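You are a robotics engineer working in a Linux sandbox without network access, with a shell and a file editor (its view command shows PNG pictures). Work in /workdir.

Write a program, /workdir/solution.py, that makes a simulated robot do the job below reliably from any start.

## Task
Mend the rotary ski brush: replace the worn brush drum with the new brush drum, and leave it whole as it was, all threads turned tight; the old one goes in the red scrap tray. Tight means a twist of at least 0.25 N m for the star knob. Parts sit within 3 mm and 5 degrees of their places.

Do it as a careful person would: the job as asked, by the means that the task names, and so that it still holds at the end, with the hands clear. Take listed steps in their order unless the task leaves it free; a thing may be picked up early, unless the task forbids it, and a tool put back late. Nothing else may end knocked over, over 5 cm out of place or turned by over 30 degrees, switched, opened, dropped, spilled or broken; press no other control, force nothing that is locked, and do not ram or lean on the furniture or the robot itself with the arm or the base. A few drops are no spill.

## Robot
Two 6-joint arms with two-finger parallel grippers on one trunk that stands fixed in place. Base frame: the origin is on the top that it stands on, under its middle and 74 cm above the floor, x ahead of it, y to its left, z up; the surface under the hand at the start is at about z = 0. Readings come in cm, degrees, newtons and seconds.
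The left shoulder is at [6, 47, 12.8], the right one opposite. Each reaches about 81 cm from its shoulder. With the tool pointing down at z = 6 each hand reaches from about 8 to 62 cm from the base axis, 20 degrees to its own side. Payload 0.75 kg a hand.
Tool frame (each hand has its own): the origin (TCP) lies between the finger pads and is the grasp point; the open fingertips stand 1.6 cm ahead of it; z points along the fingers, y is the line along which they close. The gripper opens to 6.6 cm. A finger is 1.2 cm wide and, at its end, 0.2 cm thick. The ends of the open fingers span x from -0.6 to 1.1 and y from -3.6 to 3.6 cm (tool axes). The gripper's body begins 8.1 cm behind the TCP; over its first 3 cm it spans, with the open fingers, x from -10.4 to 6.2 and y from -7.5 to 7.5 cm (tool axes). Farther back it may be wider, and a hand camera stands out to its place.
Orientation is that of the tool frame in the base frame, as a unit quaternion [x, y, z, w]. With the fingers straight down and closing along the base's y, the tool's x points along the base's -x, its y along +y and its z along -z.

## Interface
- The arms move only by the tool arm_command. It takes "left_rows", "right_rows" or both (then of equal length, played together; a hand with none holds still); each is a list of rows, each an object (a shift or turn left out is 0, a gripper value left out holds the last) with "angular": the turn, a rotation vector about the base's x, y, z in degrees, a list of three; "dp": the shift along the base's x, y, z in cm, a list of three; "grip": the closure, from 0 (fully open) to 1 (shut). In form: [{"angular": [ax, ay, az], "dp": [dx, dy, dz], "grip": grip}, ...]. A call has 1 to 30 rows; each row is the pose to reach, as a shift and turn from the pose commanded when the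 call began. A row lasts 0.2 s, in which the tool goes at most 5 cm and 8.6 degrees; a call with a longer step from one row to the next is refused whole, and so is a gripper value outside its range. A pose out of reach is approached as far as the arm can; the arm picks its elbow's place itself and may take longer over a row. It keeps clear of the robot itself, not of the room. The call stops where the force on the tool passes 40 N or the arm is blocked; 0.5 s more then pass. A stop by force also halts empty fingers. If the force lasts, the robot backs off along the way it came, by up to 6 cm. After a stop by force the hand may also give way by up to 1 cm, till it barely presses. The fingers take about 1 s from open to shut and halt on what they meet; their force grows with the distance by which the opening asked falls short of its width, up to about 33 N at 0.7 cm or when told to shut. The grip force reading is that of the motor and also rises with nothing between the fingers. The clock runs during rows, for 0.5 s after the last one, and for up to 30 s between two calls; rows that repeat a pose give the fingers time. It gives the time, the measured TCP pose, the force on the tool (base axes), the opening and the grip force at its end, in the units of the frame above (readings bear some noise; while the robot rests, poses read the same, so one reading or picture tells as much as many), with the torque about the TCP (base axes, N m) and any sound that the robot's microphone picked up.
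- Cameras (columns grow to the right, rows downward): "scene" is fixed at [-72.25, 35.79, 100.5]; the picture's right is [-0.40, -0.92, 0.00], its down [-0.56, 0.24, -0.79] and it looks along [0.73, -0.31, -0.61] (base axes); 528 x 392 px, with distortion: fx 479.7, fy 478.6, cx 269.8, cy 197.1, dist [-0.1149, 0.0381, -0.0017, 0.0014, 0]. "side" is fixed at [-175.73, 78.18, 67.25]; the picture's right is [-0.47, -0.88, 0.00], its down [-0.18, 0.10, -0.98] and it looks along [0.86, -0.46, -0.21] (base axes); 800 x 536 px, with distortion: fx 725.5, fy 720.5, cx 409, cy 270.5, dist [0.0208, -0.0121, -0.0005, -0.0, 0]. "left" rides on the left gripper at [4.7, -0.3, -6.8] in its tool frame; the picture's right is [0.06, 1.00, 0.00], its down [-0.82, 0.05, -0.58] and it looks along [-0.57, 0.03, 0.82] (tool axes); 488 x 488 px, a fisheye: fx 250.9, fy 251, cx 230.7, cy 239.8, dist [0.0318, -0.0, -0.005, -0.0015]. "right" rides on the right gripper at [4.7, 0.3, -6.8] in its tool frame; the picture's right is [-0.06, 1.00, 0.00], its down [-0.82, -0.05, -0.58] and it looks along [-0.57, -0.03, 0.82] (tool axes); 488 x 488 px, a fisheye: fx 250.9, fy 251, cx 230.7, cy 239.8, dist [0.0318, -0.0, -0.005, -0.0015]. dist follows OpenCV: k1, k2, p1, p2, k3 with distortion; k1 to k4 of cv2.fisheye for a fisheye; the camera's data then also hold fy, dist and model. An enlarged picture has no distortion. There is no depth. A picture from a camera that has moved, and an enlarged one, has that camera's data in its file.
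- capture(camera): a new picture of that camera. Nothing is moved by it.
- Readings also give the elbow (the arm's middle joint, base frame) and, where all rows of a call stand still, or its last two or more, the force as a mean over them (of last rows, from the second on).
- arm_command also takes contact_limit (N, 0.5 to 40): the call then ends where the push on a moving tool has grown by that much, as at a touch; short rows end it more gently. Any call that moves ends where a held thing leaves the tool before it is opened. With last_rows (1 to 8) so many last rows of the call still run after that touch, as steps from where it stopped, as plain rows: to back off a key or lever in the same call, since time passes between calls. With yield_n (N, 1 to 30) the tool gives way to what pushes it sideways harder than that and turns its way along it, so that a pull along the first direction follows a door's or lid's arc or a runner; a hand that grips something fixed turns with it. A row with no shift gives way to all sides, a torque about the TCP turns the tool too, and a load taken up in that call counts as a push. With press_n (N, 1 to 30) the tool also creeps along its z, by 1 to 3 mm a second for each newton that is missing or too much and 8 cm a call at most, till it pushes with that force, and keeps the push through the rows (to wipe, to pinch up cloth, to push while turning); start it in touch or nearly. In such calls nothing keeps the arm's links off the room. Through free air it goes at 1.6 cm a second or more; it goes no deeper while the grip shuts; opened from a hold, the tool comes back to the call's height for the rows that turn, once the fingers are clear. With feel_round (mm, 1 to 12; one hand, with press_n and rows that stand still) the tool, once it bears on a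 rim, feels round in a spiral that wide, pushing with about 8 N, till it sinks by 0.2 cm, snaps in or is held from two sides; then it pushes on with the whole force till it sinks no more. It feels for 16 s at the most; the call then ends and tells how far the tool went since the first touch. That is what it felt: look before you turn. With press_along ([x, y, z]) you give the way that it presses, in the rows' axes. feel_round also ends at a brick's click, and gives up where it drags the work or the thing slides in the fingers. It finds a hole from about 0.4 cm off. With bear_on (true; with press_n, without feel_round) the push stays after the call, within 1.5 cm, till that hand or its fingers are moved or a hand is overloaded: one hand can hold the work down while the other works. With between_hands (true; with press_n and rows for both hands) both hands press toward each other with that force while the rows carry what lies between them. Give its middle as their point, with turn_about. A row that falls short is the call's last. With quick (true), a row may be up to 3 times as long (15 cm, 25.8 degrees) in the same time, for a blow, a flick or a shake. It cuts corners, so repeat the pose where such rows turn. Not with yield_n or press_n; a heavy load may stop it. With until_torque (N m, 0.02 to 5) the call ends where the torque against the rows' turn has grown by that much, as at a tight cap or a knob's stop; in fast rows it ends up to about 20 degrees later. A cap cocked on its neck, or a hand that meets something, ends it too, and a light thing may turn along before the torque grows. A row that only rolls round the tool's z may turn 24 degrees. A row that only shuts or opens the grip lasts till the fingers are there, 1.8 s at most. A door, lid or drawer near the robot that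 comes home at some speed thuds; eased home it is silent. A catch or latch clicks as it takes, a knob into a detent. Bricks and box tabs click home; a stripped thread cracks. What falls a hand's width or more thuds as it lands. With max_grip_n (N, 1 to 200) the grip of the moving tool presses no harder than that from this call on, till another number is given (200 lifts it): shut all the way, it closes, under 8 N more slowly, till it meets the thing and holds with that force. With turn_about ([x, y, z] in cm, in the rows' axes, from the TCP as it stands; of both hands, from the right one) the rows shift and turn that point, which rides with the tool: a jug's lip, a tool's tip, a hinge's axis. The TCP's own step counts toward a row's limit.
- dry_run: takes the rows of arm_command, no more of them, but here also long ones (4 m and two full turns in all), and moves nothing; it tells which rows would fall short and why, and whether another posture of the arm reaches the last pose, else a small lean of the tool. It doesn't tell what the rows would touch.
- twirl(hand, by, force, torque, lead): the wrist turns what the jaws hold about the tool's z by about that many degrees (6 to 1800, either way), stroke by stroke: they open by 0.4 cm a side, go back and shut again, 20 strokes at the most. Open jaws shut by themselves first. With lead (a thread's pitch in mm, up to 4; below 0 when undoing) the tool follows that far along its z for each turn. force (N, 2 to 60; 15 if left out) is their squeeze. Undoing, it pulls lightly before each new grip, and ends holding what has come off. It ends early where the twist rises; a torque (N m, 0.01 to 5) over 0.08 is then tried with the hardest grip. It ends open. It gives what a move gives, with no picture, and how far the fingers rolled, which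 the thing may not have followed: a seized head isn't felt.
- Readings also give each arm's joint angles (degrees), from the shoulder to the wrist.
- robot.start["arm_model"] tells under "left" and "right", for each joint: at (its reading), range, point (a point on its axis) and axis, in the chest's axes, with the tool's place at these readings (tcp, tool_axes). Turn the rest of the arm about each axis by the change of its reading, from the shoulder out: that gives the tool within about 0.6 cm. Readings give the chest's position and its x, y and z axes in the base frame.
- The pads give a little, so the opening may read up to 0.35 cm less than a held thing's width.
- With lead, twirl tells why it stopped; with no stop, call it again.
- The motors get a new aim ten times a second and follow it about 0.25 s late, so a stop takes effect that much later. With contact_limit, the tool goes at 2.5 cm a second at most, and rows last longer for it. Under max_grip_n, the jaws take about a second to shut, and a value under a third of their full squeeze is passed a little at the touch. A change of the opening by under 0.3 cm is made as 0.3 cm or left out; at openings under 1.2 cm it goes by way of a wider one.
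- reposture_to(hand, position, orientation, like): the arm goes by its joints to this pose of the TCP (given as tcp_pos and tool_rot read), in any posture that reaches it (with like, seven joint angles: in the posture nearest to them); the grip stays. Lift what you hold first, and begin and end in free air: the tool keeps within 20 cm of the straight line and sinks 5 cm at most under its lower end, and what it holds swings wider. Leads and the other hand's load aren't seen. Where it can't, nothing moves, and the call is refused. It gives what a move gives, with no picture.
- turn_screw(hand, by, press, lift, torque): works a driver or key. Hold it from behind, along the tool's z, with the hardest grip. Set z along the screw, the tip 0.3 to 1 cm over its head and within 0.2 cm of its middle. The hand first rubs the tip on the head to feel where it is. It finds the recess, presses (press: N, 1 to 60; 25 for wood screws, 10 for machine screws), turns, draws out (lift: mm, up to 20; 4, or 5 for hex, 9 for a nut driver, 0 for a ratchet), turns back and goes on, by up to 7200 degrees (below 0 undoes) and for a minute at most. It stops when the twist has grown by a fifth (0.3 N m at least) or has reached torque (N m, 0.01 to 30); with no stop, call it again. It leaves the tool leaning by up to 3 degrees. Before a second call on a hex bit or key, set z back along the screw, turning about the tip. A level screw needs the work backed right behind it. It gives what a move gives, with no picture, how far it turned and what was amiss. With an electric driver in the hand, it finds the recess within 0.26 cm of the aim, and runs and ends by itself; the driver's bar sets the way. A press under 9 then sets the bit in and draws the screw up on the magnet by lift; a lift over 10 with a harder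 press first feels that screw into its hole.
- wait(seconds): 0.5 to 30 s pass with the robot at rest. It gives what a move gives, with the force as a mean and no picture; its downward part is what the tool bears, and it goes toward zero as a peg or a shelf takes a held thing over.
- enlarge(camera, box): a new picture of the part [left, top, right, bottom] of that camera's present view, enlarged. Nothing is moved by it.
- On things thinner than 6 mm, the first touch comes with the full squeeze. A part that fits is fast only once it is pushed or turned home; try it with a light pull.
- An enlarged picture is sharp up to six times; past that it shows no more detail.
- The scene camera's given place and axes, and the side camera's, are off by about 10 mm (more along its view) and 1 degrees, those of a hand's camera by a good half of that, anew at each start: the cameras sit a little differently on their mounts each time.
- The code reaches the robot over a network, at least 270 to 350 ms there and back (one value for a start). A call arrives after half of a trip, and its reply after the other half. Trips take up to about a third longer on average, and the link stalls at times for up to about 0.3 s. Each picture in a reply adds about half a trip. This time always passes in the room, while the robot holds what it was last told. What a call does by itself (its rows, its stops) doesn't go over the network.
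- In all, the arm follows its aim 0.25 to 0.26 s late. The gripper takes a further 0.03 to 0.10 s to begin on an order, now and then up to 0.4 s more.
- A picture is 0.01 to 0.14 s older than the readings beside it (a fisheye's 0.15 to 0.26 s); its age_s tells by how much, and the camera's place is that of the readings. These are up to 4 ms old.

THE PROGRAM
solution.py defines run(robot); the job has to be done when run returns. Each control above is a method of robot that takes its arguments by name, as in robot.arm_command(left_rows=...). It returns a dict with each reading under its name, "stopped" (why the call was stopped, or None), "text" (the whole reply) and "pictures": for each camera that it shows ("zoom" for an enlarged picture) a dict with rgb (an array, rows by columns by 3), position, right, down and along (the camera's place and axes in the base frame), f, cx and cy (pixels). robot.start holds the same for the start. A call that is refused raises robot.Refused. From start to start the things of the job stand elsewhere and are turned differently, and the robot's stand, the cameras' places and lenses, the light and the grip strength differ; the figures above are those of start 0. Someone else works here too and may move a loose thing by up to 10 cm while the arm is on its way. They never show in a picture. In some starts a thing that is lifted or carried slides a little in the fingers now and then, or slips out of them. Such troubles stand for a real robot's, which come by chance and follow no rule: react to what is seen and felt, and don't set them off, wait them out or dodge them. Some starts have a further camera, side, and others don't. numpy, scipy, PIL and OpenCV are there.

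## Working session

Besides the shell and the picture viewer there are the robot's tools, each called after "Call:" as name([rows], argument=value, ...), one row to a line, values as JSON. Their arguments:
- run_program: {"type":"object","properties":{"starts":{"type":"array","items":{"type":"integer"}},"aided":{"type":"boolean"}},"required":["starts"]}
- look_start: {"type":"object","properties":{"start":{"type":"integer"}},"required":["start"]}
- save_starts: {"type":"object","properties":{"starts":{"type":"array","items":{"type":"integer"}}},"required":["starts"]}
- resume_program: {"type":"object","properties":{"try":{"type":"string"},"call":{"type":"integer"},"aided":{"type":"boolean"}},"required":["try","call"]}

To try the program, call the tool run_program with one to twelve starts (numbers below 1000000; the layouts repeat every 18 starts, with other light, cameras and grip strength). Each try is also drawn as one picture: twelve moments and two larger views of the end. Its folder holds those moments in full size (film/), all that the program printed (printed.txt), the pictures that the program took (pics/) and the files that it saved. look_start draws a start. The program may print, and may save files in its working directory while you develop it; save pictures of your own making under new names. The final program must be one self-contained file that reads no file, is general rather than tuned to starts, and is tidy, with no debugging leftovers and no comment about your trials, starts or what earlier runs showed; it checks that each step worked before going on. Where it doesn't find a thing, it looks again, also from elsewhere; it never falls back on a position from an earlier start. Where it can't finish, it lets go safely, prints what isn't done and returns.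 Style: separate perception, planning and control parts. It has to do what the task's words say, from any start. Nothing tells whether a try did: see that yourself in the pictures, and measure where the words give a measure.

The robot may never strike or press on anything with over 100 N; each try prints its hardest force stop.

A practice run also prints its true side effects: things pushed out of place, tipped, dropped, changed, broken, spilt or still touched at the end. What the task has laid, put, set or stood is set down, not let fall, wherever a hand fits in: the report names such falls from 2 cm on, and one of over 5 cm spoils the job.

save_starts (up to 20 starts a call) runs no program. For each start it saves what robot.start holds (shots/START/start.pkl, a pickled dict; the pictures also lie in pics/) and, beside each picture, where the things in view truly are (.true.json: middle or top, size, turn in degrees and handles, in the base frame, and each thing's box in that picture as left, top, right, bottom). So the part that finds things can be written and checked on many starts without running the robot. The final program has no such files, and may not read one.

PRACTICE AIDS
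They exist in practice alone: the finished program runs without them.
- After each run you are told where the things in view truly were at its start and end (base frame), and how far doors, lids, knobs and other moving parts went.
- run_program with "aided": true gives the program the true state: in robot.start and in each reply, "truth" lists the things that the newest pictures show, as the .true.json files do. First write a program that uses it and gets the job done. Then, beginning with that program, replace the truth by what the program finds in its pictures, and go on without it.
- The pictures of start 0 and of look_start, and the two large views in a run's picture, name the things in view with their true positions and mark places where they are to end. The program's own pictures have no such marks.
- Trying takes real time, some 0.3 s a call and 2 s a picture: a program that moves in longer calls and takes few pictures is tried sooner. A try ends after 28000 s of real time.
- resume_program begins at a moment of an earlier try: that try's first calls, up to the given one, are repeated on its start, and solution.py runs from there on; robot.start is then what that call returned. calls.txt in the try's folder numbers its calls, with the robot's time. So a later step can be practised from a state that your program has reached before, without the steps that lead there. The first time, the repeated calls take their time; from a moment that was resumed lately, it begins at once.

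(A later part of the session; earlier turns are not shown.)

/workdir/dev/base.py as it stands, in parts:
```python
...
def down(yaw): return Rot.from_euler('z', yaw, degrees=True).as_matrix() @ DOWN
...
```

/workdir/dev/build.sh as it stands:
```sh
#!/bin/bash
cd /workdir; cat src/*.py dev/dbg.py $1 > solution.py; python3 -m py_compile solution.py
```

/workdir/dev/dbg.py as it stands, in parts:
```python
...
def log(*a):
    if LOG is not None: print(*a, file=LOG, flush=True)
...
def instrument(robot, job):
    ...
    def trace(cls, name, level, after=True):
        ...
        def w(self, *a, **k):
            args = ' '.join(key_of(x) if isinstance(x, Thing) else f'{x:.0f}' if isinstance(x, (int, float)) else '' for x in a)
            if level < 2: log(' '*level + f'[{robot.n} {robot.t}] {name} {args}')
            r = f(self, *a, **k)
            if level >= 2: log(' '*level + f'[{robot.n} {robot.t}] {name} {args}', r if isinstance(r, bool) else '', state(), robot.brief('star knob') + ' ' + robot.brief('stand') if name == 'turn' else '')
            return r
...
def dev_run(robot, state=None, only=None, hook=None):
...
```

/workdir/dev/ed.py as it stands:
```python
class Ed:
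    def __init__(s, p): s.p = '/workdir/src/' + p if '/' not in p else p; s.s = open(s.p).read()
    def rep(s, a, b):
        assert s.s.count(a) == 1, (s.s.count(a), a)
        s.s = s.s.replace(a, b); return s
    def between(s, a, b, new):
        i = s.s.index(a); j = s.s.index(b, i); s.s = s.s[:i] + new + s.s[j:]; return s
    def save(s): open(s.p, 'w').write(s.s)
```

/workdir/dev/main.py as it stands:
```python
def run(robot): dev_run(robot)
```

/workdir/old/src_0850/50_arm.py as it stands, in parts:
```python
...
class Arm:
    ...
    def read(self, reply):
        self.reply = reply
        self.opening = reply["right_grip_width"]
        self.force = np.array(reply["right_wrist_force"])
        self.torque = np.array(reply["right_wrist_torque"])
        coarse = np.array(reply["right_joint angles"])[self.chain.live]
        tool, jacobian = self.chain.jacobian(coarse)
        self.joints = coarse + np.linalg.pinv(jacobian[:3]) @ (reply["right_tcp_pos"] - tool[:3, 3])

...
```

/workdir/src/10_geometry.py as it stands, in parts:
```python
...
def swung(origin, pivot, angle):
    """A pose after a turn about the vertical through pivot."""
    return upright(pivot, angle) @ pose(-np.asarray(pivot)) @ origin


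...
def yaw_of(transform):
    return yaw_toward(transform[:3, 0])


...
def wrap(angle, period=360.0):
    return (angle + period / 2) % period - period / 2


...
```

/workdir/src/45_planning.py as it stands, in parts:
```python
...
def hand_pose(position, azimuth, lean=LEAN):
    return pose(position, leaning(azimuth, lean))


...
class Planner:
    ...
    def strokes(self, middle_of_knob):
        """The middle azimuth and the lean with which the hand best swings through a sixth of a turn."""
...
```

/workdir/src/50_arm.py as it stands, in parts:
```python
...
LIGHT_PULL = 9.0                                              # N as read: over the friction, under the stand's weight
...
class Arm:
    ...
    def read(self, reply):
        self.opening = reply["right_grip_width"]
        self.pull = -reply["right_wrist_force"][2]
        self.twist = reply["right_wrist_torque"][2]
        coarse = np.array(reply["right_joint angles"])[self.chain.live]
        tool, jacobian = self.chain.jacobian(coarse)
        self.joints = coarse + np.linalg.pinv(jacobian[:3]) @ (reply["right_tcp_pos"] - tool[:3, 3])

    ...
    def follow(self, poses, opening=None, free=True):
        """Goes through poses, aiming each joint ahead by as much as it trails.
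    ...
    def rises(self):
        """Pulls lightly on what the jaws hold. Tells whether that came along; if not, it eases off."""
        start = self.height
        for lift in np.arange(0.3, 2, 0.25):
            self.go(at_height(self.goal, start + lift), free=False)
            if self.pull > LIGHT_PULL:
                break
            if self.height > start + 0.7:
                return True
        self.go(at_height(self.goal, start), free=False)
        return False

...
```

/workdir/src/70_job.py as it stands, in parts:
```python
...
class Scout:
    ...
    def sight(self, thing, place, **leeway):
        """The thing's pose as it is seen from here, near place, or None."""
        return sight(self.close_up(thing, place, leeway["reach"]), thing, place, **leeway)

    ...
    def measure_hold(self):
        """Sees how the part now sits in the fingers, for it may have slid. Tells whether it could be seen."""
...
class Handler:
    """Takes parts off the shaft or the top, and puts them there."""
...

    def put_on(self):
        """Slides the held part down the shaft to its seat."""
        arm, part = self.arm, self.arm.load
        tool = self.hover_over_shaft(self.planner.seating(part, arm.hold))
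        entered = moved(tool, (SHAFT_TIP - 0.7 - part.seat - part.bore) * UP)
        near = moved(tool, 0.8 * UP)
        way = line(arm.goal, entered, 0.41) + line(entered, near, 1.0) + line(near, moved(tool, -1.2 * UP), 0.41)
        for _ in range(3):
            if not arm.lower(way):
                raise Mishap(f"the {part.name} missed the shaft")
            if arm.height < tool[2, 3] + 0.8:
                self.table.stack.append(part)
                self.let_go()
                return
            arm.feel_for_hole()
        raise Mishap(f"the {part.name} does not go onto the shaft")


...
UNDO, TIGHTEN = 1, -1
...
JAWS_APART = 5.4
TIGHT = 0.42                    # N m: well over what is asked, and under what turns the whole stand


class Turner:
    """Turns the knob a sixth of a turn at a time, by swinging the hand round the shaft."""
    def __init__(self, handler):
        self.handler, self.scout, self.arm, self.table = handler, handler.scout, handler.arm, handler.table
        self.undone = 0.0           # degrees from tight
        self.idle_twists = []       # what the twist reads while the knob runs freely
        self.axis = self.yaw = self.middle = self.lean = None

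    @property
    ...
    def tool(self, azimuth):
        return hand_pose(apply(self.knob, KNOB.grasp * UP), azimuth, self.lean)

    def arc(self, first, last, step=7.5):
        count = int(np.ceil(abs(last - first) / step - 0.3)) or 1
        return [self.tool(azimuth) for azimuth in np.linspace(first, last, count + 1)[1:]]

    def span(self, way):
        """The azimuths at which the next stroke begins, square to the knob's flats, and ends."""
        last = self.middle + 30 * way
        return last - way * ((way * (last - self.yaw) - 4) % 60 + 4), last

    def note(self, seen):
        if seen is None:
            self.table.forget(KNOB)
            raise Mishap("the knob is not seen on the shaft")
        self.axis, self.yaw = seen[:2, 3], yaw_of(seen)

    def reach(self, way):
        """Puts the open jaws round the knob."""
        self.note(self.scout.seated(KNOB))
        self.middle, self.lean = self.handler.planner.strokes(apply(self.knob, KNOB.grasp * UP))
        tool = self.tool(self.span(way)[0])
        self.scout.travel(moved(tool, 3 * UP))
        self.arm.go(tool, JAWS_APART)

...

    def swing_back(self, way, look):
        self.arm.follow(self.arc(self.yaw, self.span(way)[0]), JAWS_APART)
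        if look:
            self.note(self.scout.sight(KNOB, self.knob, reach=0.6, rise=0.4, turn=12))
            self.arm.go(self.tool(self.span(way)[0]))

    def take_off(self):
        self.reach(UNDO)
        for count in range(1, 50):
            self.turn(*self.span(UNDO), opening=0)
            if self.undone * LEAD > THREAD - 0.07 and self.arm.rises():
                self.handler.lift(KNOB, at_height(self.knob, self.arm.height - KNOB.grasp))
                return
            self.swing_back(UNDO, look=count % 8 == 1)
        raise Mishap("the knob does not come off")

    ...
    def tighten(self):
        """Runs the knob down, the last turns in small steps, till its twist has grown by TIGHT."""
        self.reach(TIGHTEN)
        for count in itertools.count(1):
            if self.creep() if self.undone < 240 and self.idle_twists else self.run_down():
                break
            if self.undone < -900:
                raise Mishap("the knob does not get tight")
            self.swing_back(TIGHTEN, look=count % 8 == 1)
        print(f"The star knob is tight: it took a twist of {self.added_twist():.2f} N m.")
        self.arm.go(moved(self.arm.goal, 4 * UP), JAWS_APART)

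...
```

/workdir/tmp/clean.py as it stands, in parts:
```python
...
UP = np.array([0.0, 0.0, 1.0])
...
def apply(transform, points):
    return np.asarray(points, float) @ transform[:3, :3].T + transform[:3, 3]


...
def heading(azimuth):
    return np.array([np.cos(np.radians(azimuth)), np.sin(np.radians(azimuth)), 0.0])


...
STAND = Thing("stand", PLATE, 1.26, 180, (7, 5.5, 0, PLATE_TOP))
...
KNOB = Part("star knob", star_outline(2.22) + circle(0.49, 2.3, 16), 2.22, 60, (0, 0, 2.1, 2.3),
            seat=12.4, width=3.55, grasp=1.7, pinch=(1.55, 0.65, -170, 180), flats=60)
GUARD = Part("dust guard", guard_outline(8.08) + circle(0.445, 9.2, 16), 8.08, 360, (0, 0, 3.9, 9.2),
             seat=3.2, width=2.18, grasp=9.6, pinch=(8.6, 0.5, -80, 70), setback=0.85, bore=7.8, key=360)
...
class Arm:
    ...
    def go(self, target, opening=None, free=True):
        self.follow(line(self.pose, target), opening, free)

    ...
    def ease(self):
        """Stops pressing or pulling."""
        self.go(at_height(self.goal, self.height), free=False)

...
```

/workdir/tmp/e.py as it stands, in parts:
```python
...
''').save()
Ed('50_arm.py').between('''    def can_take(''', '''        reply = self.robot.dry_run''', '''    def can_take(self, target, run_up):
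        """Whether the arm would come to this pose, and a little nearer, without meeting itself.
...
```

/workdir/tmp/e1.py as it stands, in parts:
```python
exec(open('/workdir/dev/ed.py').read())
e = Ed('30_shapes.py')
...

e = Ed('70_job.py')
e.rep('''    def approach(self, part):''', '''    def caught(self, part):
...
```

```bash
cd /workdir && cp -r src old/src_2335 && grep -n "\.pull\|arm\.twist" src/*.py dev/dbg.py | cut -c1-160 && python3 - <<'E'
exec(open('/workdir/dev/ed.py').read())
Ed('50_arm.py').rep('''        self.pull = -reply["right_wrist_force"][2]
''','''        self.force = np.array(reply["right_wrist_force"])
''').rep("if self.pull > LIGHT_PULL:", "if -self.force[2] > LIGHT_PULL:").save()
Ed('70_job.py').rep('''TIGHT = 0.42                    # N m: well over what is asked, and under what turns the whole stand
''','''TIGHT = 0.42                    # N m: well over what is asked, and under what turns the whole stand
GIVE = 0.01                     # cm by which the swing's middle gives way to each newton of side push
HARD_PUSH = 6.0                 # N: this may have shifted the stand
''').rep('''        self.axis = self.yaw = self.middle = self.lean = None
''','''        self.axis = self.yaw = self.middle = self.lean = self.offset = None
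''').rep('''        return hand_pose(apply(self.knob, KNOB.grasp * UP), azimuth, self.lean)
''','''        return hand_pose(apply(self.knob, KNOB.grasp * UP) + self.offset, azimuth, self.lean)
''').rep('''        self.middle, self.lean = self.handler.planner.strokes(apply(self.knob, KNOB.grasp * UP))
        tool = self.tool''','''        self.middle, self.lean = self.handler.planner.strokes(apply(self.knob, KNOB.grasp * UP))
        self.offset = np.zeros(3)
        tool = self.tool''').rep('''    def swing_back(self, way, look):
        self.arm.follow(self.arc(self.yaw, self.span(way)[0]), JAWS_APART)
        if look:
''','''    def swing_back(self, way, look):
        """Takes the open jaws to the next stroke's start, and centres the swing by the last stroke's side push.
        That push is the sum of the forces there and back, in which the joints' friction cancels."""
        (first, last), force = self.span(way), self.arm.force
        self.arm.follow(self.arc(self.yaw, first), JAWS_APART)
        push = (force + self.arm.force) @ (heading(first) - heading(last))
        self.offset = np.clip(self.offset + GIVE * push * heading(first), -0.2, 0.2)
        if look or abs(push) > HARD_PUSH:
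''').save()
E
sed -i "s/robot.brief('star knob') + ' ' + robot.brief('stand') if name == 'turn'/robot.brief('star knob') + ' ' + robot.brief('stand') + f' off{self.offset}' if name == 'turn'/" dev/dbg.py
cat src/*.py > /tmp/s.py && python3 dev/lint.py /tmp/s.py; dev/build.sh dev/main.py
```

```text
src/50_arm.py:36:        self.pull = -reply["right_wrist_force"][2]
src/50_arm.py:174:            if self.pull > LIGHT_PULL:
src/70_job.py:461:        return self.arm.twist - np.median(self.idle_twists)
src/70_job.py:466:        self.idle_twists.append(self.arm.twist)
dev/dbg.py:78:        return f"p{arm.pose[:3,3]} az{azimuth_of(arm.pose):.0f} err{e[:3]} w{arm.opening} F{r['right_wrist_force']} Tz{arm.twist}" + (' | ' + robo
undefined set()
unused {'run'}
unused attrs set()
```

Call:
run_program(starts=[4036,148,20225,154], aided=true)

```text
start 4036: the program ran to its end; ended at 949 s after 492 calls; force stops 0; side effects: none; picture: runs/060_start4036/film.png
truly, at the start (base frame, cm): new brush drum middle [17.5, -20.1, 3.5], turned 9.0 degrees; clamp disc middle [3.5, -16.3, 10.4], turned -45.0 degrees; dust guard middle [4.4, -15.4, 7.8], turned -45.0 degrees; star knob middle [3.5, -16.3, 13.5], turned -45.0 degrees; worn brush drum middle [3.5, -16.3, 6.3], turned -45.0 degrees; scrap top [52.3, -27.9, 0.4], turned 60.0 degrees; red scrap tray middle [52.3, -27.9, 1.5], turned 60.0 degrees; leaflet middle [32.8, 7.0, 13.3], turned -36.0 degrees
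truly, at the end (base frame, cm): new brush drum middle [3.6, -16.2, 6.3], turned 14.0 degrees; clamp disc middle [3.6, -16.3, 10.4], turned -36.0 degrees; dust guard middle [4.5, -15.4, 7.8], turned -46.0 degrees; star knob middle [3.6, -16.3, 13.5], turned -18.0 degrees; worn brush drum middle [52.4, -28.2, 3.9], turned -131.0 degrees; scrap top [52.3, -27.9, 0.4], turned 60.0 degrees; red scrap tray middle [52.3, -27.9, 1.5], turned 60.0 degrees; leaflet middle [32.8, 7.0, 13.3], turned -36.0 degrees
The star knob is tight: it took a twist of 0.47 N m.
done 492 949.0

start 148: the program ran to its end; ended at 1037 s after 562 calls; force stops 0; side effects: none; picture: runs/060_start148/film.png
truly, at the start (base frame, cm): new brush drum middle [17.5, -20.1, 3.5], turned 9.0 degrees; clamp disc middle [3.5, -16.3, 10.4], turned -45.0 degrees; dust guard middle [4.4, -15.4, 7.8], turned -45.0 degrees; star knob middle [3.5, -16.3, 13.5], turned -45.0 degrees; worn brush drum middle [3.5, -16.3, 6.3], turned -45.0 degrees; scrap top [52.3, -27.9, 0.4], turned 60.0 degrees; red scrap tray middle [52.3, -27.9, 1.5], turned 60.0 degrees; leaflet middle [32.8, 7.0, 13.3], turned -36.0 degrees
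truly, at the end (base frame, cm): new brush drum middle [3.6, -16.2, 6.3], turned 15.0 degrees; clamp disc middle [3.5, -16.2, 10.4], turned -47.0 degrees; dust guard middle [4.4, -15.4, 7.8], turned -44.0 degrees; star knob middle [3.6, -16.3, 13.5], turned -17.0 degrees; worn brush drum middle [52.1, -27.6, 3.9], turned -132.0 degrees; scrap top [52.3, -27.9, 0.4], turned 60.0 degrees; red scrap tray middle [52.3, -27.9, 1.5], turned 60.0 degrees; leaflet middle [32.8, 7.0, 13.3], turned -36.0 degrees
Trouble: the dust guard is askew
The star knob is tight: it took a twist of 0.51 N m.
done 562 1036.9

start 20225: the program ran to its end; ended at 953 s after 495 calls; force stops 0; side effects: none; picture: runs/060_start20225/film.png
truly, at the start (base frame, cm): new brush drum middle [40.0, -30.8, 3.5], turned 134.0 degrees; clamp disc middle [3.5, -16.3, 10.4], turned -45.0 degrees; dust guard middle [4.4, -15.4, 7.8], turned -45.0 degrees; star knob middle [3.5, -16.3, 13.5], turned -45.0 degrees; worn brush drum middle [3.5, -16.3, 6.3], turned -45.0 degrees; scrap top [21.9, -27.8, 0.4], turned 92.0 degrees; red scrap tray middle [21.9, -27.8, 1.5], turned 92.0 degrees; leaflet middle [50.4, -10.2, 13.3], turned -43.0 degrees; brush stand middle [3.5, -16.3, 6.6], turned -45.0 degrees
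truly, at the end (base frame, cm): new brush drum middle [3.5, -16.2, 6.3], turned -165.0 degrees; clamp disc middle [3.6, -16.2, 10.4], turned -34.0 degrees; dust guard middle [4.4, -15.3, 7.8], turned -45.0 degrees; star knob middle [3.5, -16.3, 13.5], turned -16.0 degrees; worn brush drum middle [22.1, -27.6, 3.9], turned -78.0 degrees; scrap top [21.9, -27.8, 0.4], turned 92.0 degrees; red scrap tray middle [21.9, -27.8, 1.5], turned 92.0 degrees; leaflet middle [50.4, -10.2, 13.3], turned -43.0 degrees
The star knob is tight: it took a twist of 0.49 N m.
done 495 953.2

start 154: the program ran to its end; ended at 948 s after 502 calls; force stops 0; side effects: none; picture: runs/060_start154/film.png
truly, at the start (base frame, cm): new brush drum middle [54.5, -29.6, 3.5], turned 87.0 degrees; clamp disc middle [10.6, -16.3, 10.4], turned -45.0 degrees; dust guard middle [11.5, -15.4, 7.8], turned -45.0 degrees; star knob middle [10.6, -16.3, 13.5], turned -45.0 degrees; worn brush drum middle [10.6, -16.3, 6.3], turned -45.0 degrees; scrap top [29.5, -37.0, 0.4], turned -179.0 degrees; red scrap tray middle [29.5, -37.0, 1.5], turned -179.0 degrees
truly, at the end (base frame, cm): new brush drum middle [10.6, -16.2, 6.3], turned -165.0 degrees; clamp disc middle [10.6, -16.2, 10.4], turned -31.0 degrees; dust guard middle [11.4, -15.3, 7.8], turned -45.0 degrees; star knob middle [10.6, -16.3, 13.5], turned -12.0 degrees; worn brush drum middle [29.6, -37.1, 3.9], turned -105.0 degrees; scrap top [29.5, -37.0, 0.4], turned -179.0 degrees; red scrap tray middle [29.5, -37.0, 1.5], turned -179.0 degrees; leaflet middle [58.3, -7.8, 13.3], turned -48.0 degrees
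Trouble: the fingers met something on their way down
The star knob is tight: it took a twist of 0.44 N m.
done 502 947.8
```

```bash
cd /workdir && cat src/*.py > /tmp/s.py && cp old/solution_2335.py solution.py && python3 dev/t50.py runs/060_*/log.txt; for r in runs/060_*; do echo $r; grep -E "^\s+\[.*\] turn " $r/log.txt | sed -E 's/.* turn (\S+) (\S+) .* w(\S+) F\[(.*)\] Tz(\S+) .*off\[(.*)\]/\1 \2 w\3 Tz\5 [\6]/' | awk 'NR%6==0' | tr '\n' ';' | tr -s ' ' | cut -c1-900; echo; done; grep -B8 -A3 MISHAP runs/060_start154/log.txt | cut -c1-220;  grep -B22 MISHAP runs/060_start148/log.txt | cut -c1-220
```

```text
060_start148     | x 3.5 u  1.1±2.0 v  1.8±1.2 Tz/u-0.002 drift 0.1   0 | x 3.6 u -0.0±2.1 v -2.0±1.2 Tz/u 0.002 drift 0.0   0
060_start154     | x10.6 u  0.6±1.6 v  1.5±0.9 Tz/u 0.009 drift 0.0   0 | x10.6 u  0.2±2.5 v -2.1±1.1 Tz/u 0.001 drift 0.0   0
060_start20225   | x 3.5 u  0.9±1.8 v  1.8±1.2 Tz/u-0.001 drift 0.1   0 | x 3.6 u  0.2±2.8 v -2.3±1.6 Tz/u-0.005 drift 0.1   0
060_start4036    | x 3.5 u  0.8±2.0 v  1.5±1.1 Tz/u 0.000 drift 0.0   0 | x 3.5 u  0.3±2.6 v -1.9±1.4 Tz/u 0.001 drift 0.1  -1
runs/060_start148
-45 15 w3.55 Tz-0.14 [ 0.12 -0.12 0. ];-45 15 w3.55 Tz-0.17 [ 0.2 -0.2 0. ];-46 15 w3.55 Tz-0.16 [ 0.19 -0.19 0. ];-45 15 w3.55 Tz-0.13 [ 0.18 -0.18 0. ];-45 15 w3.55 Tz-0.16 [ 0.2 -0.2 0. ];-46 15 w3.55 Tz-0.18 [-0.14 0.14 0. ];15 -45 w3.55 Tz0.14 [0.1 0.03 0. ];15 -45 w3.55 Tz0.14 [0.08 0.02 0. ];14 -45 w3.55 Tz0.22 [0.11 0.03 0. ];15 -45 w3.55 Tz0.1 [0.1 0.03 0. ];15 -45 w3.55 Tz0.18 [0.05 0.01 0. ];-9 -21 w3.55 Tz0.16 [0.04 0.01 0. ];-21 -33 w3.55 Tz0.18 [0.05 0.01 0. ];

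runs/060_start154
-40 20 w3.56 Tz-0.16 [ 0.12 -0.1 0. ];-40 20 w3.56 Tz-0.17 [ 0.15 -0.12 0. ];-41 20 w3.56 Tz-0.17 [ 0.14 -0.12 0. ];-40 20 w3.56 Tz-0.16 [ 0.19 -0.16 0. ];-40 20 w3.56 Tz-0.13 [ 0.17 -0.15 0. ];-40 20 w3.56 Tz-0.13 [-0.08 0.07 0. ];20 -40 w3.56 Tz0.12 [0.01 0. 0. ];20 -40 w3.53 Tz0.17 [0.01 0. 0. ];20 -40 w3.56 Tz0.12 [0.02 0.01 0. ];20 -40 w3.56 Tz0.12 [0.04 0.01 0. ];20 -40 w3.56 Tz0.16 [0.06 0.02 0. ];7 -5 w3.56 Tz0.11 [0.04 0.01 0. ];-4 -16 w3.56 Tz0.16 [0.02 0.01 0. ];-2 -7 w3.53 Tz0.54 [0. 0. 0.];

runs/060_start20225
-45 15 w3.54 Tz-0.17 [ 0.12 -0.12 0. ];-45 15 w3.54 Tz-0.15 [ 0.14 -0.14 0. ];-47 15 w3.54 Tz-0.12 [ 0.14 -0.14 0. ];-45 15 w3.54 Tz-0.18 [ 0.19 -0.19 0. ];-45 15 w3.54 Tz-0.16 [ 0.2 -0.2 0. ];-45 15 w3.54 Tz-0.16 [-0.1 0.1 0. ];15 -45 w3.54 Tz0.09 [0.03 0.01 0. ];15 -45 w3.54 Tz0.09 [0.05 0.01 0. ];14 -45 w3.54 Tz0.14 [0.03 0.01 0. ];15 -45 w3.54 Tz0.19 [0.05 0.01 0. ];15 -45 w3.54 Tz0.12 [0.08 0.02 0. ];-10 -22 w3.54 Tz0.19 [0.1 0.03 0. ];-21 -33 w3.54 Tz0.26 [0.14 0.04 0. ];-12 -17 w3.54 Tz0.66 [0.12 0.03 0. ];

runs/060_start4036
-45 15 w3.55 Tz-0.18 [ 0.12 -0.12 0. ];-45 15 w3.55 Tz-0.16 [ 0.18 -0.18 0. ];-47 15 w3.55 Tz-0.2 [ 0.18 -0.18 0. ];-45 15 w3.55 Tz-0.19 [ 0.2 -0.2 0. ];-45 15 w3.55 Tz-0.15 [ 0.2 -0.2 0. ];-45 15 w3.55 Tz-0.1 [-0.11 0.11 0. ];15 -45 w3.55 Tz0.13 [0.04 0.01 0. ];15 -45 w3.55 Tz0.15 [0.06 0.01 0. ];13 -45 w3.55 Tz0.18 [0.08 0.02 0. ];14 -45 w3.55 Tz0.15 [0.09 0.02 0. ];15 -45 w3.55 Tz0.18 [0.08 0.02 0. ];-10 -22 w3.55 Tz0.2 [0.07 0.02 0. ];-21 -33 w3.55 Tz0.16 [0.08 0.02 0. ];

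   ** MOVED 277 enlarge clamp disc [45.7, -40.7, 0.6] -> [51.1, -41.1, 0.6] yaw -121.0 -122.0 tilt 0
   sight#42 clamp disc q0.89 [ 45.61 -39.99  -0.34] y-119.8 t0.0 d [ 0.65 -0.05 -0.05] | clamp disc [51.1, -41.1, 0.6] y-122.0 t0 f0.0 0.2s 
 [277 534.0] grasp clamp disc  
    [278 535.9] follow  6 1  p[ 45.82 -40.61   3.85] az-70 err[ 0.   -0.06  0.04] w6.6 F[-7.0, -0.3, 1.7] Tz0.05 
    [279 536.9] follow   p[ 45.88 -40.52   2.65] az-70 err[ 0.06  0.03 -0.06] w6.6 F[1.1, -1.1, 3.2] Tz0.02 
    [280 537.9] follow   p[ 45.88 -40.42   2.11] az-70 err[0.06 0.13 0.2 ] w6.57 F[-2.8, -0.8, 7.2] Tz-0.03 
    [281 538.9] follow   p[ 45.95 -40.41   2.02] az-69 err[0.13 0.14 0.81] w6.53 F[-0.5, -1.7, 14.4] Tz0.08 
    [281 538.9] lower  True p[ 45.95 -40.41   2.02] az-69 err[0.13 0.14 0.81] w6.53 F[-0.5, -1.7, 14.4] Tz0.08 
!!!! MISHAP 281 538.9 the fingers met something on their way down p[ 45.95 -40.41   2.02] az-69 err[0.13 0.14 0.81] w6.53 F[-0.5, -1.7, 14.4] Tz0.08
[281 538.9] recover 
    [282 541.4] follow  8 1  p[ 46.   -40.39  18.67] az-69 err[ 0.05  0.02 -0.33] w6.6 F[0.7, 0.1, -4.8] Tz0.04 
    [283 542.4] grip 7  p[ 46.01 -40.38  18.78] az-69 err[ 0.06  0.04 -0.22] w6.6 F[0.5, 0.4, -4.2] Tz0.03 
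    [352 638.0] follow   0  p[  5.81 -16.65  12.71] az-2 err[0.   0.06 0.02] w2.29 F[-2.1, -4.7, -1.6] Tz-0.01 | dust guard [4.4, -15.3, 7.8] y-41.0 t0 f3.2 
    [353 639.6] follow  3 1  p[  5.8  -16.65  17.23] az-2 err[-0.01  0.06  0.04] w3.28 F[0.5, -0.1, -3.8] Tz0.01 
 [353 639.6] inspect stand
    [355 642.6] follow  7  p[  5.21 -16.73  18.49] az-20 err[ 0.02 -0.07 -0.01] w6.57 F[2.3, 5.8, 0.9] Tz0.12 
   sight#57 stand q0.81 [  5.21 -16.67  -0.02] y-45.6 t0.0 d [ 0.01 -0.    0.02] | stand [3.6, -16.3, 6.6] y-45.0 t0 f0.0 0.1s 
   sight#58 dust guard q0.94 [  5.24 -16.57   3.12] y-40.9 t0.0 d [ 0.03  0.09 -0.08] | dust guard [4.4, -15.2, 7.8] y-41.0 t0 f3.2 0.6s 
 [357 642.6] take_off dust guard
 [357 642.6] inspect stand
    [359 646.1] follow  7  p[  5.19 -16.75  18.48] az-20 err[-0.02 -0.09 -0.02] w6.57 F[-1.7, -3.2, -2.3] Tz0.09 
   sight#59 stand q0.81 [  5.18 -16.66  -0.02] y-45.6 t0.0 d [-0.02  0.01  0.  ] | stand [3.6, -16.3, 6.6] y-45.0 t0 f0.0 0.2s 
   sight#60 dust guard q0.95 [  5.22 -16.56   3.14] y-40.9 t0.0 d [ 0.03  0.1  -0.06] | dust guard [4.4, -15.2, 7.8] y-41.0 t0 f3.2 0.6s 
 [361 646.1] draw_off dust guard 
    [363 650.2] follow    p[  6.08 -16.67  18.59] az-0 err[ 0.04 -0.01  0.11] w6.57 F[-2.1, -5.2, -1.6] Tz-0.14 
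 [363 650.2] grasp dust guard  
    [364 652.3] follow  4 1  p[  6.04 -16.84  15.36] az0 err[ 0.   -0.19 -0.04] w4.39 F[0.2, 0.9, 2.4] Tz-0.02 
    [365 653.3] follow   p[  6.05 -16.73  14.21] az0 err[ 0.02 -0.07 -0.09] w4.39 F[1.8, 0.8, 2.0] Tz0.02 
    [366 654.3] follow   p[  6.   -16.77  13.48] az-0 err[-0.04 -0.11 -0.02] w4.39 F[0.6, 0.7, 2.3] Tz0.01 
    [367 655.4] follow   p[  6.02 -16.72  12.7 ] az-0 err[-0.01 -0.06 -0.1 ] w4.39 F[0.7, 0.7, 2.6] Tz0.0 
    [367 655.4] lower  False p[  6.02 -16.72  12.7 ] az-0 err[-0.01 -0.06 -0.1 ] w4.39 F[0.7, 0.7, 2.6] Tz0.0 
    [368 656.9] grip 0  p[  5.92 -16.72  12.72] az-0 err[-0.11 -0.06 -0.08] w2.29 F[-0.3, -1.3, 3.6] Tz-0.11 
    [369 657.9] follow   1  p[  5.97 -16.63  14.03] az0 err[-0.06  0.02 -0.27] w2.29 F[0.2, -1.6, -4.1] Tz0.05 | dust guard [4.4, -15.3, 9.1] y-39.0 t1 f4.4 
    [370 659.7] follow   1  p[  6.07 -16.53  24.96] az-0 err[ 0.04  0.13 -0.03] w2.29 F[0.4, 1.9, -3.3] Tz0.07 | dust guard [4.5, -15.2, 20.0] y-40.0 t0 f15.4 
!!!! MISHAP 370 659.7 the dust guard is askew p[  6.07 -16.53  24.96] az-0 err[ 0.04  0.13 -0.03] w2.29 F[0.4, 1.9, -3.3] Tz0.07 | dust guard [4.5, -15.2, 20.0] y-40.0 t0 f15.4
```

```bash
cd /workdir && grep -B48 MISHAP runs/060_start148/log.txt | head -28 | cut -c1-200; for f in $(grep -l "guard is askew" runs/*/log.txt); do echo $f; grep -B48 "MISHAP.*guard is askew" $f | grep -E "follow.*dust guard|sight.*dust guard" | sed -E 's/.*(sight#[0-9]+) dust guard (q\S+) .*\] (y\S+) t.* d .*\| dust guard.*\] (y\S+) .*/\n\1 \2 seen \3 true \4/; s/.*follow.* (az\S+) .*dust guard.*\] (y\S+) t\S+ (f\S+).*/\1 \2 \3;/' | tr -d '\n' | cut -c1-700; echo; done
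```

```text
 [330 609.1] grasp dust guard  
    [331 612.3] follow  4 1  p[ 36.97 -46.64  11.98] az-83 err[-0.21  0.15  0.07] w4.39 F[-0.2, -0.3, 2.7] Tz-0.03 
    [332 613.4] follow   p[ 37.17 -46.75  10.81] az-83 err[-0.01  0.03  0.  ] w4.39 F[0.3, 0.2, 3.9] Tz0.02 
    [333 614.4] follow   p[ 37.08 -46.62   9.99] az-82 err[-0.1   0.17 -0.02] w4.39 F[0.6, 1.0, 2.5] Tz0.0 
    [334 615.4] follow   p[ 37.19 -46.83   9.26] az-83 err[ 0.01 -0.04 -0.05] w4.39 F[1.5, 0.1, 2.8] Tz0.01 
    [334 615.4] lower  False p[ 37.19 -46.83   9.26] az-83 err[ 0.01 -0.04 -0.05] w4.39 F[1.5, 0.1, 2.8] Tz0.01 
    [335 616.9] grip 0  p[ 37.16 -46.82   9.24] az-83 err[-0.02 -0.03 -0.07] w2.29 F[0.7, 0.5, 3.0] Tz-0.06 
    [336 617.9] follow   1  p[ 37.26 -46.93  10.55] az-82 err[ 0.08 -0.14 -0.26] w2.29 F[-0.6, -0.7, -4.6] Tz-0.01 | dust guard [36.9, -46.4, 6.0] y-126.0 t1 f1.3 
 [336 617.9] put_on 
 [337 617.9] check_stand 
    [339 622.0] follow    p[ 20.46 -22.34  24.35] az-20 err[ 0.23 -0.2  -0.25] w2.29 F[0.3, -0.7, -2.7] Tz-0.01 | dust guard [19.4, -21.1, 19.6] y-64.0 t1 f14.9 
   sight#55 clamp disc q0.77 [  5.33 -16.65   9.61] y-45.5 t0.0 d [ 0.13  0.01 -0.19] | clamp disc [3.5, -16.2, 10.4] y-47.0 t0 f9.8 0.1s 
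    [341 624.9] follow    p[  6.04 -16.58  24.75] az4 err[-0.04  0.04  0.02] w2.29 F[0.8, 1.2, 1.1] Tz-0.05 | dust guard [4.6, -15.3, 19.9] y-39.0 t1 f15.2 
 [341 624.9] measure_hold 
   sight#56 dust guard q0.89 [  5.48 -16.59  15.07] y-39.5 t0.5 d [ 0.28  0.04 -0.09] | dust guard [4.6, -15.3, 19.8] y-40.0 t1 f15.1 1.2s 
    [343 628.4] follow   1  p[  5.81 -16.71  16.32] az-2 err[ 0.    0.01 -0.  ] w2.29 F[0.4, 2.4, 2.3] Tz0.0 | dust guard [4.4, -15.4, 11.5] y-46.0 t1 f6.8 
    [344 629.5] follow   1  p[  5.86 -16.72  15.54] az-2 err[ 0.05 -0.    0.02] w2.29 F[0.3, 1.3, 2.9] Tz0.06 | dust guard [4.5, -15.4, 10.7] y-46.0 t1 f6.0 
    [345 630.7] follow   p[  5.81 -16.71  15.03] az-2 err[ 0.    0.   -0.09] w2.29 F[0.0, -0.3, 2.3] Tz0.01 | dust guard [4.4, -15.3, 10.2] y-41.0 t0 f5.6 
    [346 631.8] follow   p[  5.78 -16.65  14.72] az-2 err[-0.03  0.07  0.  ] w2.29 F[0.0, 1.4, 2.2] Tz0.0 | dust guard [4.3, -15.3, 9.9] y-41.0 t0 f5.2 
    [347 632.8] follow   p[  5.78 -16.8   14.31] az-2 err[-0.03 -0.08 -0.01] w2.29 F[0.0, 2.1, 2.7] Tz-0.04 | dust guard [4.3, -15.4, 9.4] y-41.0 t0 f4.8 
    [348 633.8] follow   p[  5.8  -16.81  13.46] az-2 err[-0.01 -0.1  -0.16] w2.29 F[0.6, 0.8, 1.7] Tz0.01 | dust guard [4.4, -15.4, 8.6] y-41.0 t0 f4.0 
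    [349 634.9] follow   p[  5.84 -16.74  13.24] az-2 err[ 0.03 -0.02  0.02] w2.29 F[-0.1, -2.3, 1.1] Tz-0.06 | dust guard [4.4, -15.3, 8.4] y-41.0 t0 f3.8 
    [350 635.9] follow   p[  5.72 -16.79  12.78] az-2 err[-0.09 -0.08 -0.04] w2.29 F[1.5, 0.9, 2.1] Tz0.01 | dust guard [4.3, -15.4, 7.9] y-41.0 t0 f3.3 
    [351 636.9] follow   p[  5.69 -16.73  12.69] az-2 err[-0.12 -0.01  0.27] w2.29 F[0.1, -2.4, 6.8] Tz-0.01 | dust guard [4.2, -15.3, 7.8] y-41.0 t0 f3.2 
    [351 636.9] lower  True p[  5.69 -16.73  12.69] az-2 err[-0.12 -0.01  0.27] w2.29 F[0.1, -2.4, 6.8] Tz-0.01 | dust guard [4.2, -15.3, 7.8] y-41.0 t0 f3.2 
 [351 636.9] let_go 
    [352 638.0] follow   0  p[  5.81 -16.65  12.71] az-2 err[0.   0.06 0.02] w2.29 F[-2.1, -4.7, -1.6] Tz-0.01 | dust guard [4.4, -15.3, 7.8] y-41.0 t0 f3.2 
    [353 639.6] follow  3 1  p[  5.8  -16.65  17.23] az-2 err[-0.01  0.06  0.04] w3.28 F[0.5, -0.1, -3.8] Tz0.01 
runs/037_start133/log.txt
sight#47 q1.00 seen y-86.8 true y-87.0az-57 y-87.0 f1.2;az-40 y-71.0 f15.1;az-15 y-45.0 f15.4;sight#49 q0.82 seen y-43.8 true y-45.0az-15 y-45.0 f6.6;az-15 y-45.0 f5.7;az-15 y-45.0 f5.5;az-15 y-43.0 f5.1;az-15 y-41.0 f4.7;az-15 y-41.0 f4.0;az-15 y-41.0 f3.6;az-15 y-41.0 f3.2;az-15 y-41.0 f3.2;az-15 y-41.0 f3.2;sight#51 q0.91 seen y-40.3 true y-41.0sight#53 q0.92 seen y-40.3 true y-41.0az-10 y-37.0 f4.3;az-9 y-36.0 f15.5;

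runs/060_start148/log.txt
az-82 y-126.0 f1.3;az-20 y-64.0 f14.9;az4 y-39.0 f15.2;sight#56 q0.89 seen y-39.5 true y-40.0az-2 y-46.0 f6.8;az-2 y-46.0 f6.0;az-2 y-41.0 f5.6;az-2 y-41.0 f5.2;az-2 y-41.0 f4.8;az-2 y-41.0 f4.0;az-2 y-41.0 f3.8;az-2 y-41.0 f3.3;az-2 y-41.0 f3.2;az-2 y-41.0 f3.2;sight#58 q0.94 seen y-40.9 true y-41.0sight#60 q0.95 seen y-40.9 true y-41.0az0 y-39.0 f4.4;az-0 y-40.0 f15.4;
```

```bash
cd /workdir && grep -n "def sight" -A12 src/35_finding.py | head -40; grep -n "def swung" -A6 src/10_geometry.py; grep -n "def seat" -A5 src/*.py | head -12; python3 - <<'E'
exec(open('/workdir/dev/ed.py').read())
Ed('70_job.py').rep('''    def swing_back(self, way, look):
        """Takes the open jaws to the next stroke's start, and centres the swing by the last stroke's side push.
        That push is the sum of the forces there and back, in which the joints' friction cancels."""
        (first, last), force = self.span(way), self.arm.force
        self.arm.follow(self.arc(self.yaw, first), JAWS_APART)
        push = (force + self.arm.force) @ (heading(first) - heading(last))
        self.offset = np.clip(self.offset + GIVE * push * heading(first), -0.2, 0.2)
        if look or abs(push) > HARD_PUSH:
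            self.note(self.scout.sight(KNOB, self.knob, reach=0.6, rise=0.4, turn=12))
            self.arm.go(self.tool(self.span(way)[0]))
''','''    def swing_back(self, way):
        """Takes the open jaws to the next stroke's start. Gives the side push that the last stroke ended with:
        the sum of the forces there and back, in which the joints' friction cancels."""
        (first, last), force = self.span(way), self.arm.force
        self.arm.follow(self.arc(self.yaw, first), JAWS_APART)
        return (force + self.arm.force) @ (heading(first) - heading(last))

    def aim_anew(self, way):
        self.note(self.scout.sight(KNOB, self.knob, reach=0.6, rise=0.4, turn=12))
        self.arm.go(self.tool(self.span(way)[0]))
''').rep('''            self.swing_back(UNDO, look=count % 8 == 1)
''','''            self.swing_back(UNDO)
            if count % 8 == 1:
                self.aim_anew(UNDO)
''').rep('''            self.swing_back(TIGHTEN, look=count % 8 == 1)
''','''            push = self.swing_back(TIGHTEN)
            self.offset = np.clip(self.offset + GIVE * push * heading(self.span(TIGHTEN)[0]), -0.2, 0.2)
            if count % 8 == 1 or abs(push) > HARD_PUSH:
                self.aim_anew(TIGHTEN)
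''').rep('''            if arm.height < tool[2, 3] + 0.8:
                self.table.stack.append(part)
''','''            if arm.height < tool[2, 3] + 0.8:
                if part is GUARD:
                    self.square_guard()
                self.table.stack.append(part)
''').rep('''    def put_on(self):
''','''    def square_guard(self):
        """Turns the held guard true in its seat, for its round hub may roll in the fingers on the way down."""
        arm, seat = self.arm, self.table.seat(GUARD)
        arm.ease()
        if self.scout.measure_hold():
            turn = wrap(yaw_of(seat) - yaw_of(arm.pose @ arm.hold))
            if abs(turn) > 1.5:
                arm.go(swung(arm.goal, seat[:3, 3], turn), free=False)

    def put_on(self):
''').save()
E
cat > dev/main_sq.py <<'E'


def skew(job, robot):
    plain = Handler.hover_over_shaft
    def hover(self, tool):
        tool = plain(self, tool)
        if self.arm.load is GUARD:
            turn = -6 if self.table.places[STAND][0, 3] < 8 else 5
            axis = self.table.seat(GUARD)[:3, 3]
            self.arm.go(swung(self.arm.goal, axis, turn)); tool = swung(tool, axis, turn); log('!! TEST SKEW', turn)
        return tool
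    Handler.hover_over_shaft = hover
def run(robot): dev_run(robot, hook=skew)
E
cat src/*.py > /tmp/s.py && python3 dev/lint.py /tmp/s.py; dev/build.sh dev/main_sq.py
```

```text
206:def sight(view, thing, guess, **leeway):
207-    """The pose of a thing that is expected near guess, or None if it is not seen."""
208-    place, share = fit_thing(view, thing, guess, **leeway)
209-    return place if share > SURE else None
210-
211-
71:def swung(origin, pivot, angle):
72-    """A pose after a turn about the vertical through pivot."""
73-    return upright(pivot, angle) @ pose(-np.asarray(pivot)) @ origin
74-
75-
76-def at_height(transform, height):
77-    return moved(transform, (height - transform[2, 3]) * UP)
src/35_finding.py:69:    def seat(self, part):
src/35_finding.py-70-        return at_height(self.places[STAND], part.seat)
src/35_finding.py-71-
src/35_finding.py-72-    def form_of(self, part):
src/35_finding.py-73-        """The form in which a part is on the top, or None if it is not known to be there."""
src/35_finding.py-74-        return next((form for form in forms_of(part) if form in self.places), None)
--
src/45_planning.py:142:    def seatings(self, part, hold):
src/45_planning.py-143-        """The hand's poses in which a part, held like this, sits on the shaft."""
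src/45_planning.py-144-        seat = self.table.seat(part)
src/45_planning.py-145-        azimuths = self.azimuths(seat, azimuth_of(seat @ inverse(hold)), part.key)
src/45_planning.py-146-        return [putting(hold, seat[:3, 3], azimuth) for azimuth in azimuths]
undefined set()
unused {'run'}
unused attrs set()
```

Call:
run_program(starts=[4036,133,145], aided=true)

```text
start 4036: the program ran to its end; ended at 958 s after 496 calls; force stops 0; side effects: none; picture: runs/061_start4036/film.png
truly, at the start (base frame, cm): new brush drum middle [17.5, -20.1, 3.5], turned 9.0 degrees; clamp disc middle [3.5, -16.3, 10.4], turned -45.0 degrees; dust guard middle [4.4, -15.4, 7.8], turned -45.0 degrees; star knob middle [3.5, -16.3, 13.5], turned -45.0 degrees; worn brush drum middle [3.5, -16.3, 6.3], turned -45.0 degrees; scrap top [52.3, -27.9, 0.4], turned 60.0 degrees; red scrap tray middle [52.3, -27.9, 1.5], turned 60.0 degrees; leaflet middle [32.8, 7.0, 13.3], turned -36.0 degrees
truly, at the end (base frame, cm): new brush drum middle [3.6, -16.2, 6.3], turned 14.0 degrees; clamp disc middle [3.6, -16.2, 10.4], turned -48.0 degrees; dust guard middle [4.5, -15.4, 7.8], turned -45.0 degrees; star knob middle [3.6, -16.2, 13.5], turned -16.0 degrees; worn brush drum middle [52.0, -28.0, 3.9], turned -135.0 degrees; scrap top [52.3, -27.9, 0.4], turned 60.0 degrees; red scrap tray middle [52.3, -27.9, 1.5], turned 60.0 degrees; leaflet middle [32.8, 7.0, 13.3], turned -36.0 degrees
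The star knob is tight: it took a twist of 0.46 N m.
done 496 957.3

start 133: the program ran to its end; ended at 978 s after 489 calls; force stops 0; side effects: none; picture: runs/061_start133/film.png
truly, at the start (base frame, cm): new brush drum middle [15.4, -35.8, 3.5], turned 41.0 degrees; clamp disc middle [10.6, -16.3, 10.4], turned -45.0 degrees; dust guard middle [11.5, -15.4, 7.8], turned -45.0 degrees; star knob middle [10.6, -16.3, 13.5], turned -45.0 degrees; worn brush drum middle [10.6, -16.3, 6.3], turned -45.0 degrees; scrap top [33.3, -10.6, 0.4], turned -18.0 degrees; red scrap tray middle [33.3, -10.6, 1.5], turned -18.0 degrees; brush stand middle [10.6, -16.3, 6.6], turned -45.0 degrees
truly, at the end (base frame, cm): new brush drum middle [10.6, -16.3, 6.3], turned 135.0 degrees; clamp disc middle [10.5, -16.3, 10.4], turned -47.0 degrees; dust guard middle [11.4, -15.4, 7.8], turned -45.0 degrees; star knob middle [10.6, -16.3, 13.5], turned -68.0 degrees; worn brush drum middle [33.1, -9.9, 3.9], turned -125.0 degrees; scrap top [33.3, -10.6, 0.4], turned -18.0 degrees; red scrap tray middle [33.3, -10.6, 1.5], turned -18.0 degrees
The star knob is tight: it took a twist of 0.50 N m.
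done 489 978.2

start 145: the program ran to its end; ended at 1063 s after 516 calls; force stops 0; side effects: none; picture: runs/061_start145/film.png
truly, at the start (base frame, cm): new brush drum middle [32.2, -25.2, 3.5], turned 38.0 degrees; clamp disc middle [7.1, -12.7, 10.4], turned -45.0 degrees; dust guard middle [7.9, -11.9, 7.8], turned -45.0 degrees; star knob middle [7.1, -12.7, 13.5], turned -45.0 degrees; worn brush drum middle [7.1, -12.7, 6.3], turned -45.0 degrees; scrap top [19.6, -33.8, 0.4], turned -115.0 degrees; red scrap tray middle [19.6, -33.8, 1.5], turned -115.0 degrees
truly, at the end (base frame, cm): new brush drum middle [7.0, -12.7, 6.3], turned 135.0 degrees; clamp disc middle [7.0, -12.7, 10.4], turned -55.0 degrees; dust guard middle [7.9, -11.9, 7.8], turned -45.0 degrees; star knob middle [7.1, -12.7, 13.5], turned -16.0 degrees; worn brush drum middle [19.7, -34.0, 3.9], turned -55.0 degrees; scrap top [19.6, -33.8, 0.4], turned -115.0 degrees; red scrap tray middle [19.6, -33.8, 1.5], turned -115.0 degrees
Trouble: the worn drum slipped out of the fingers
The star knob is tight: it took a twist of 0.46 N m.
done 516 1062.5
```

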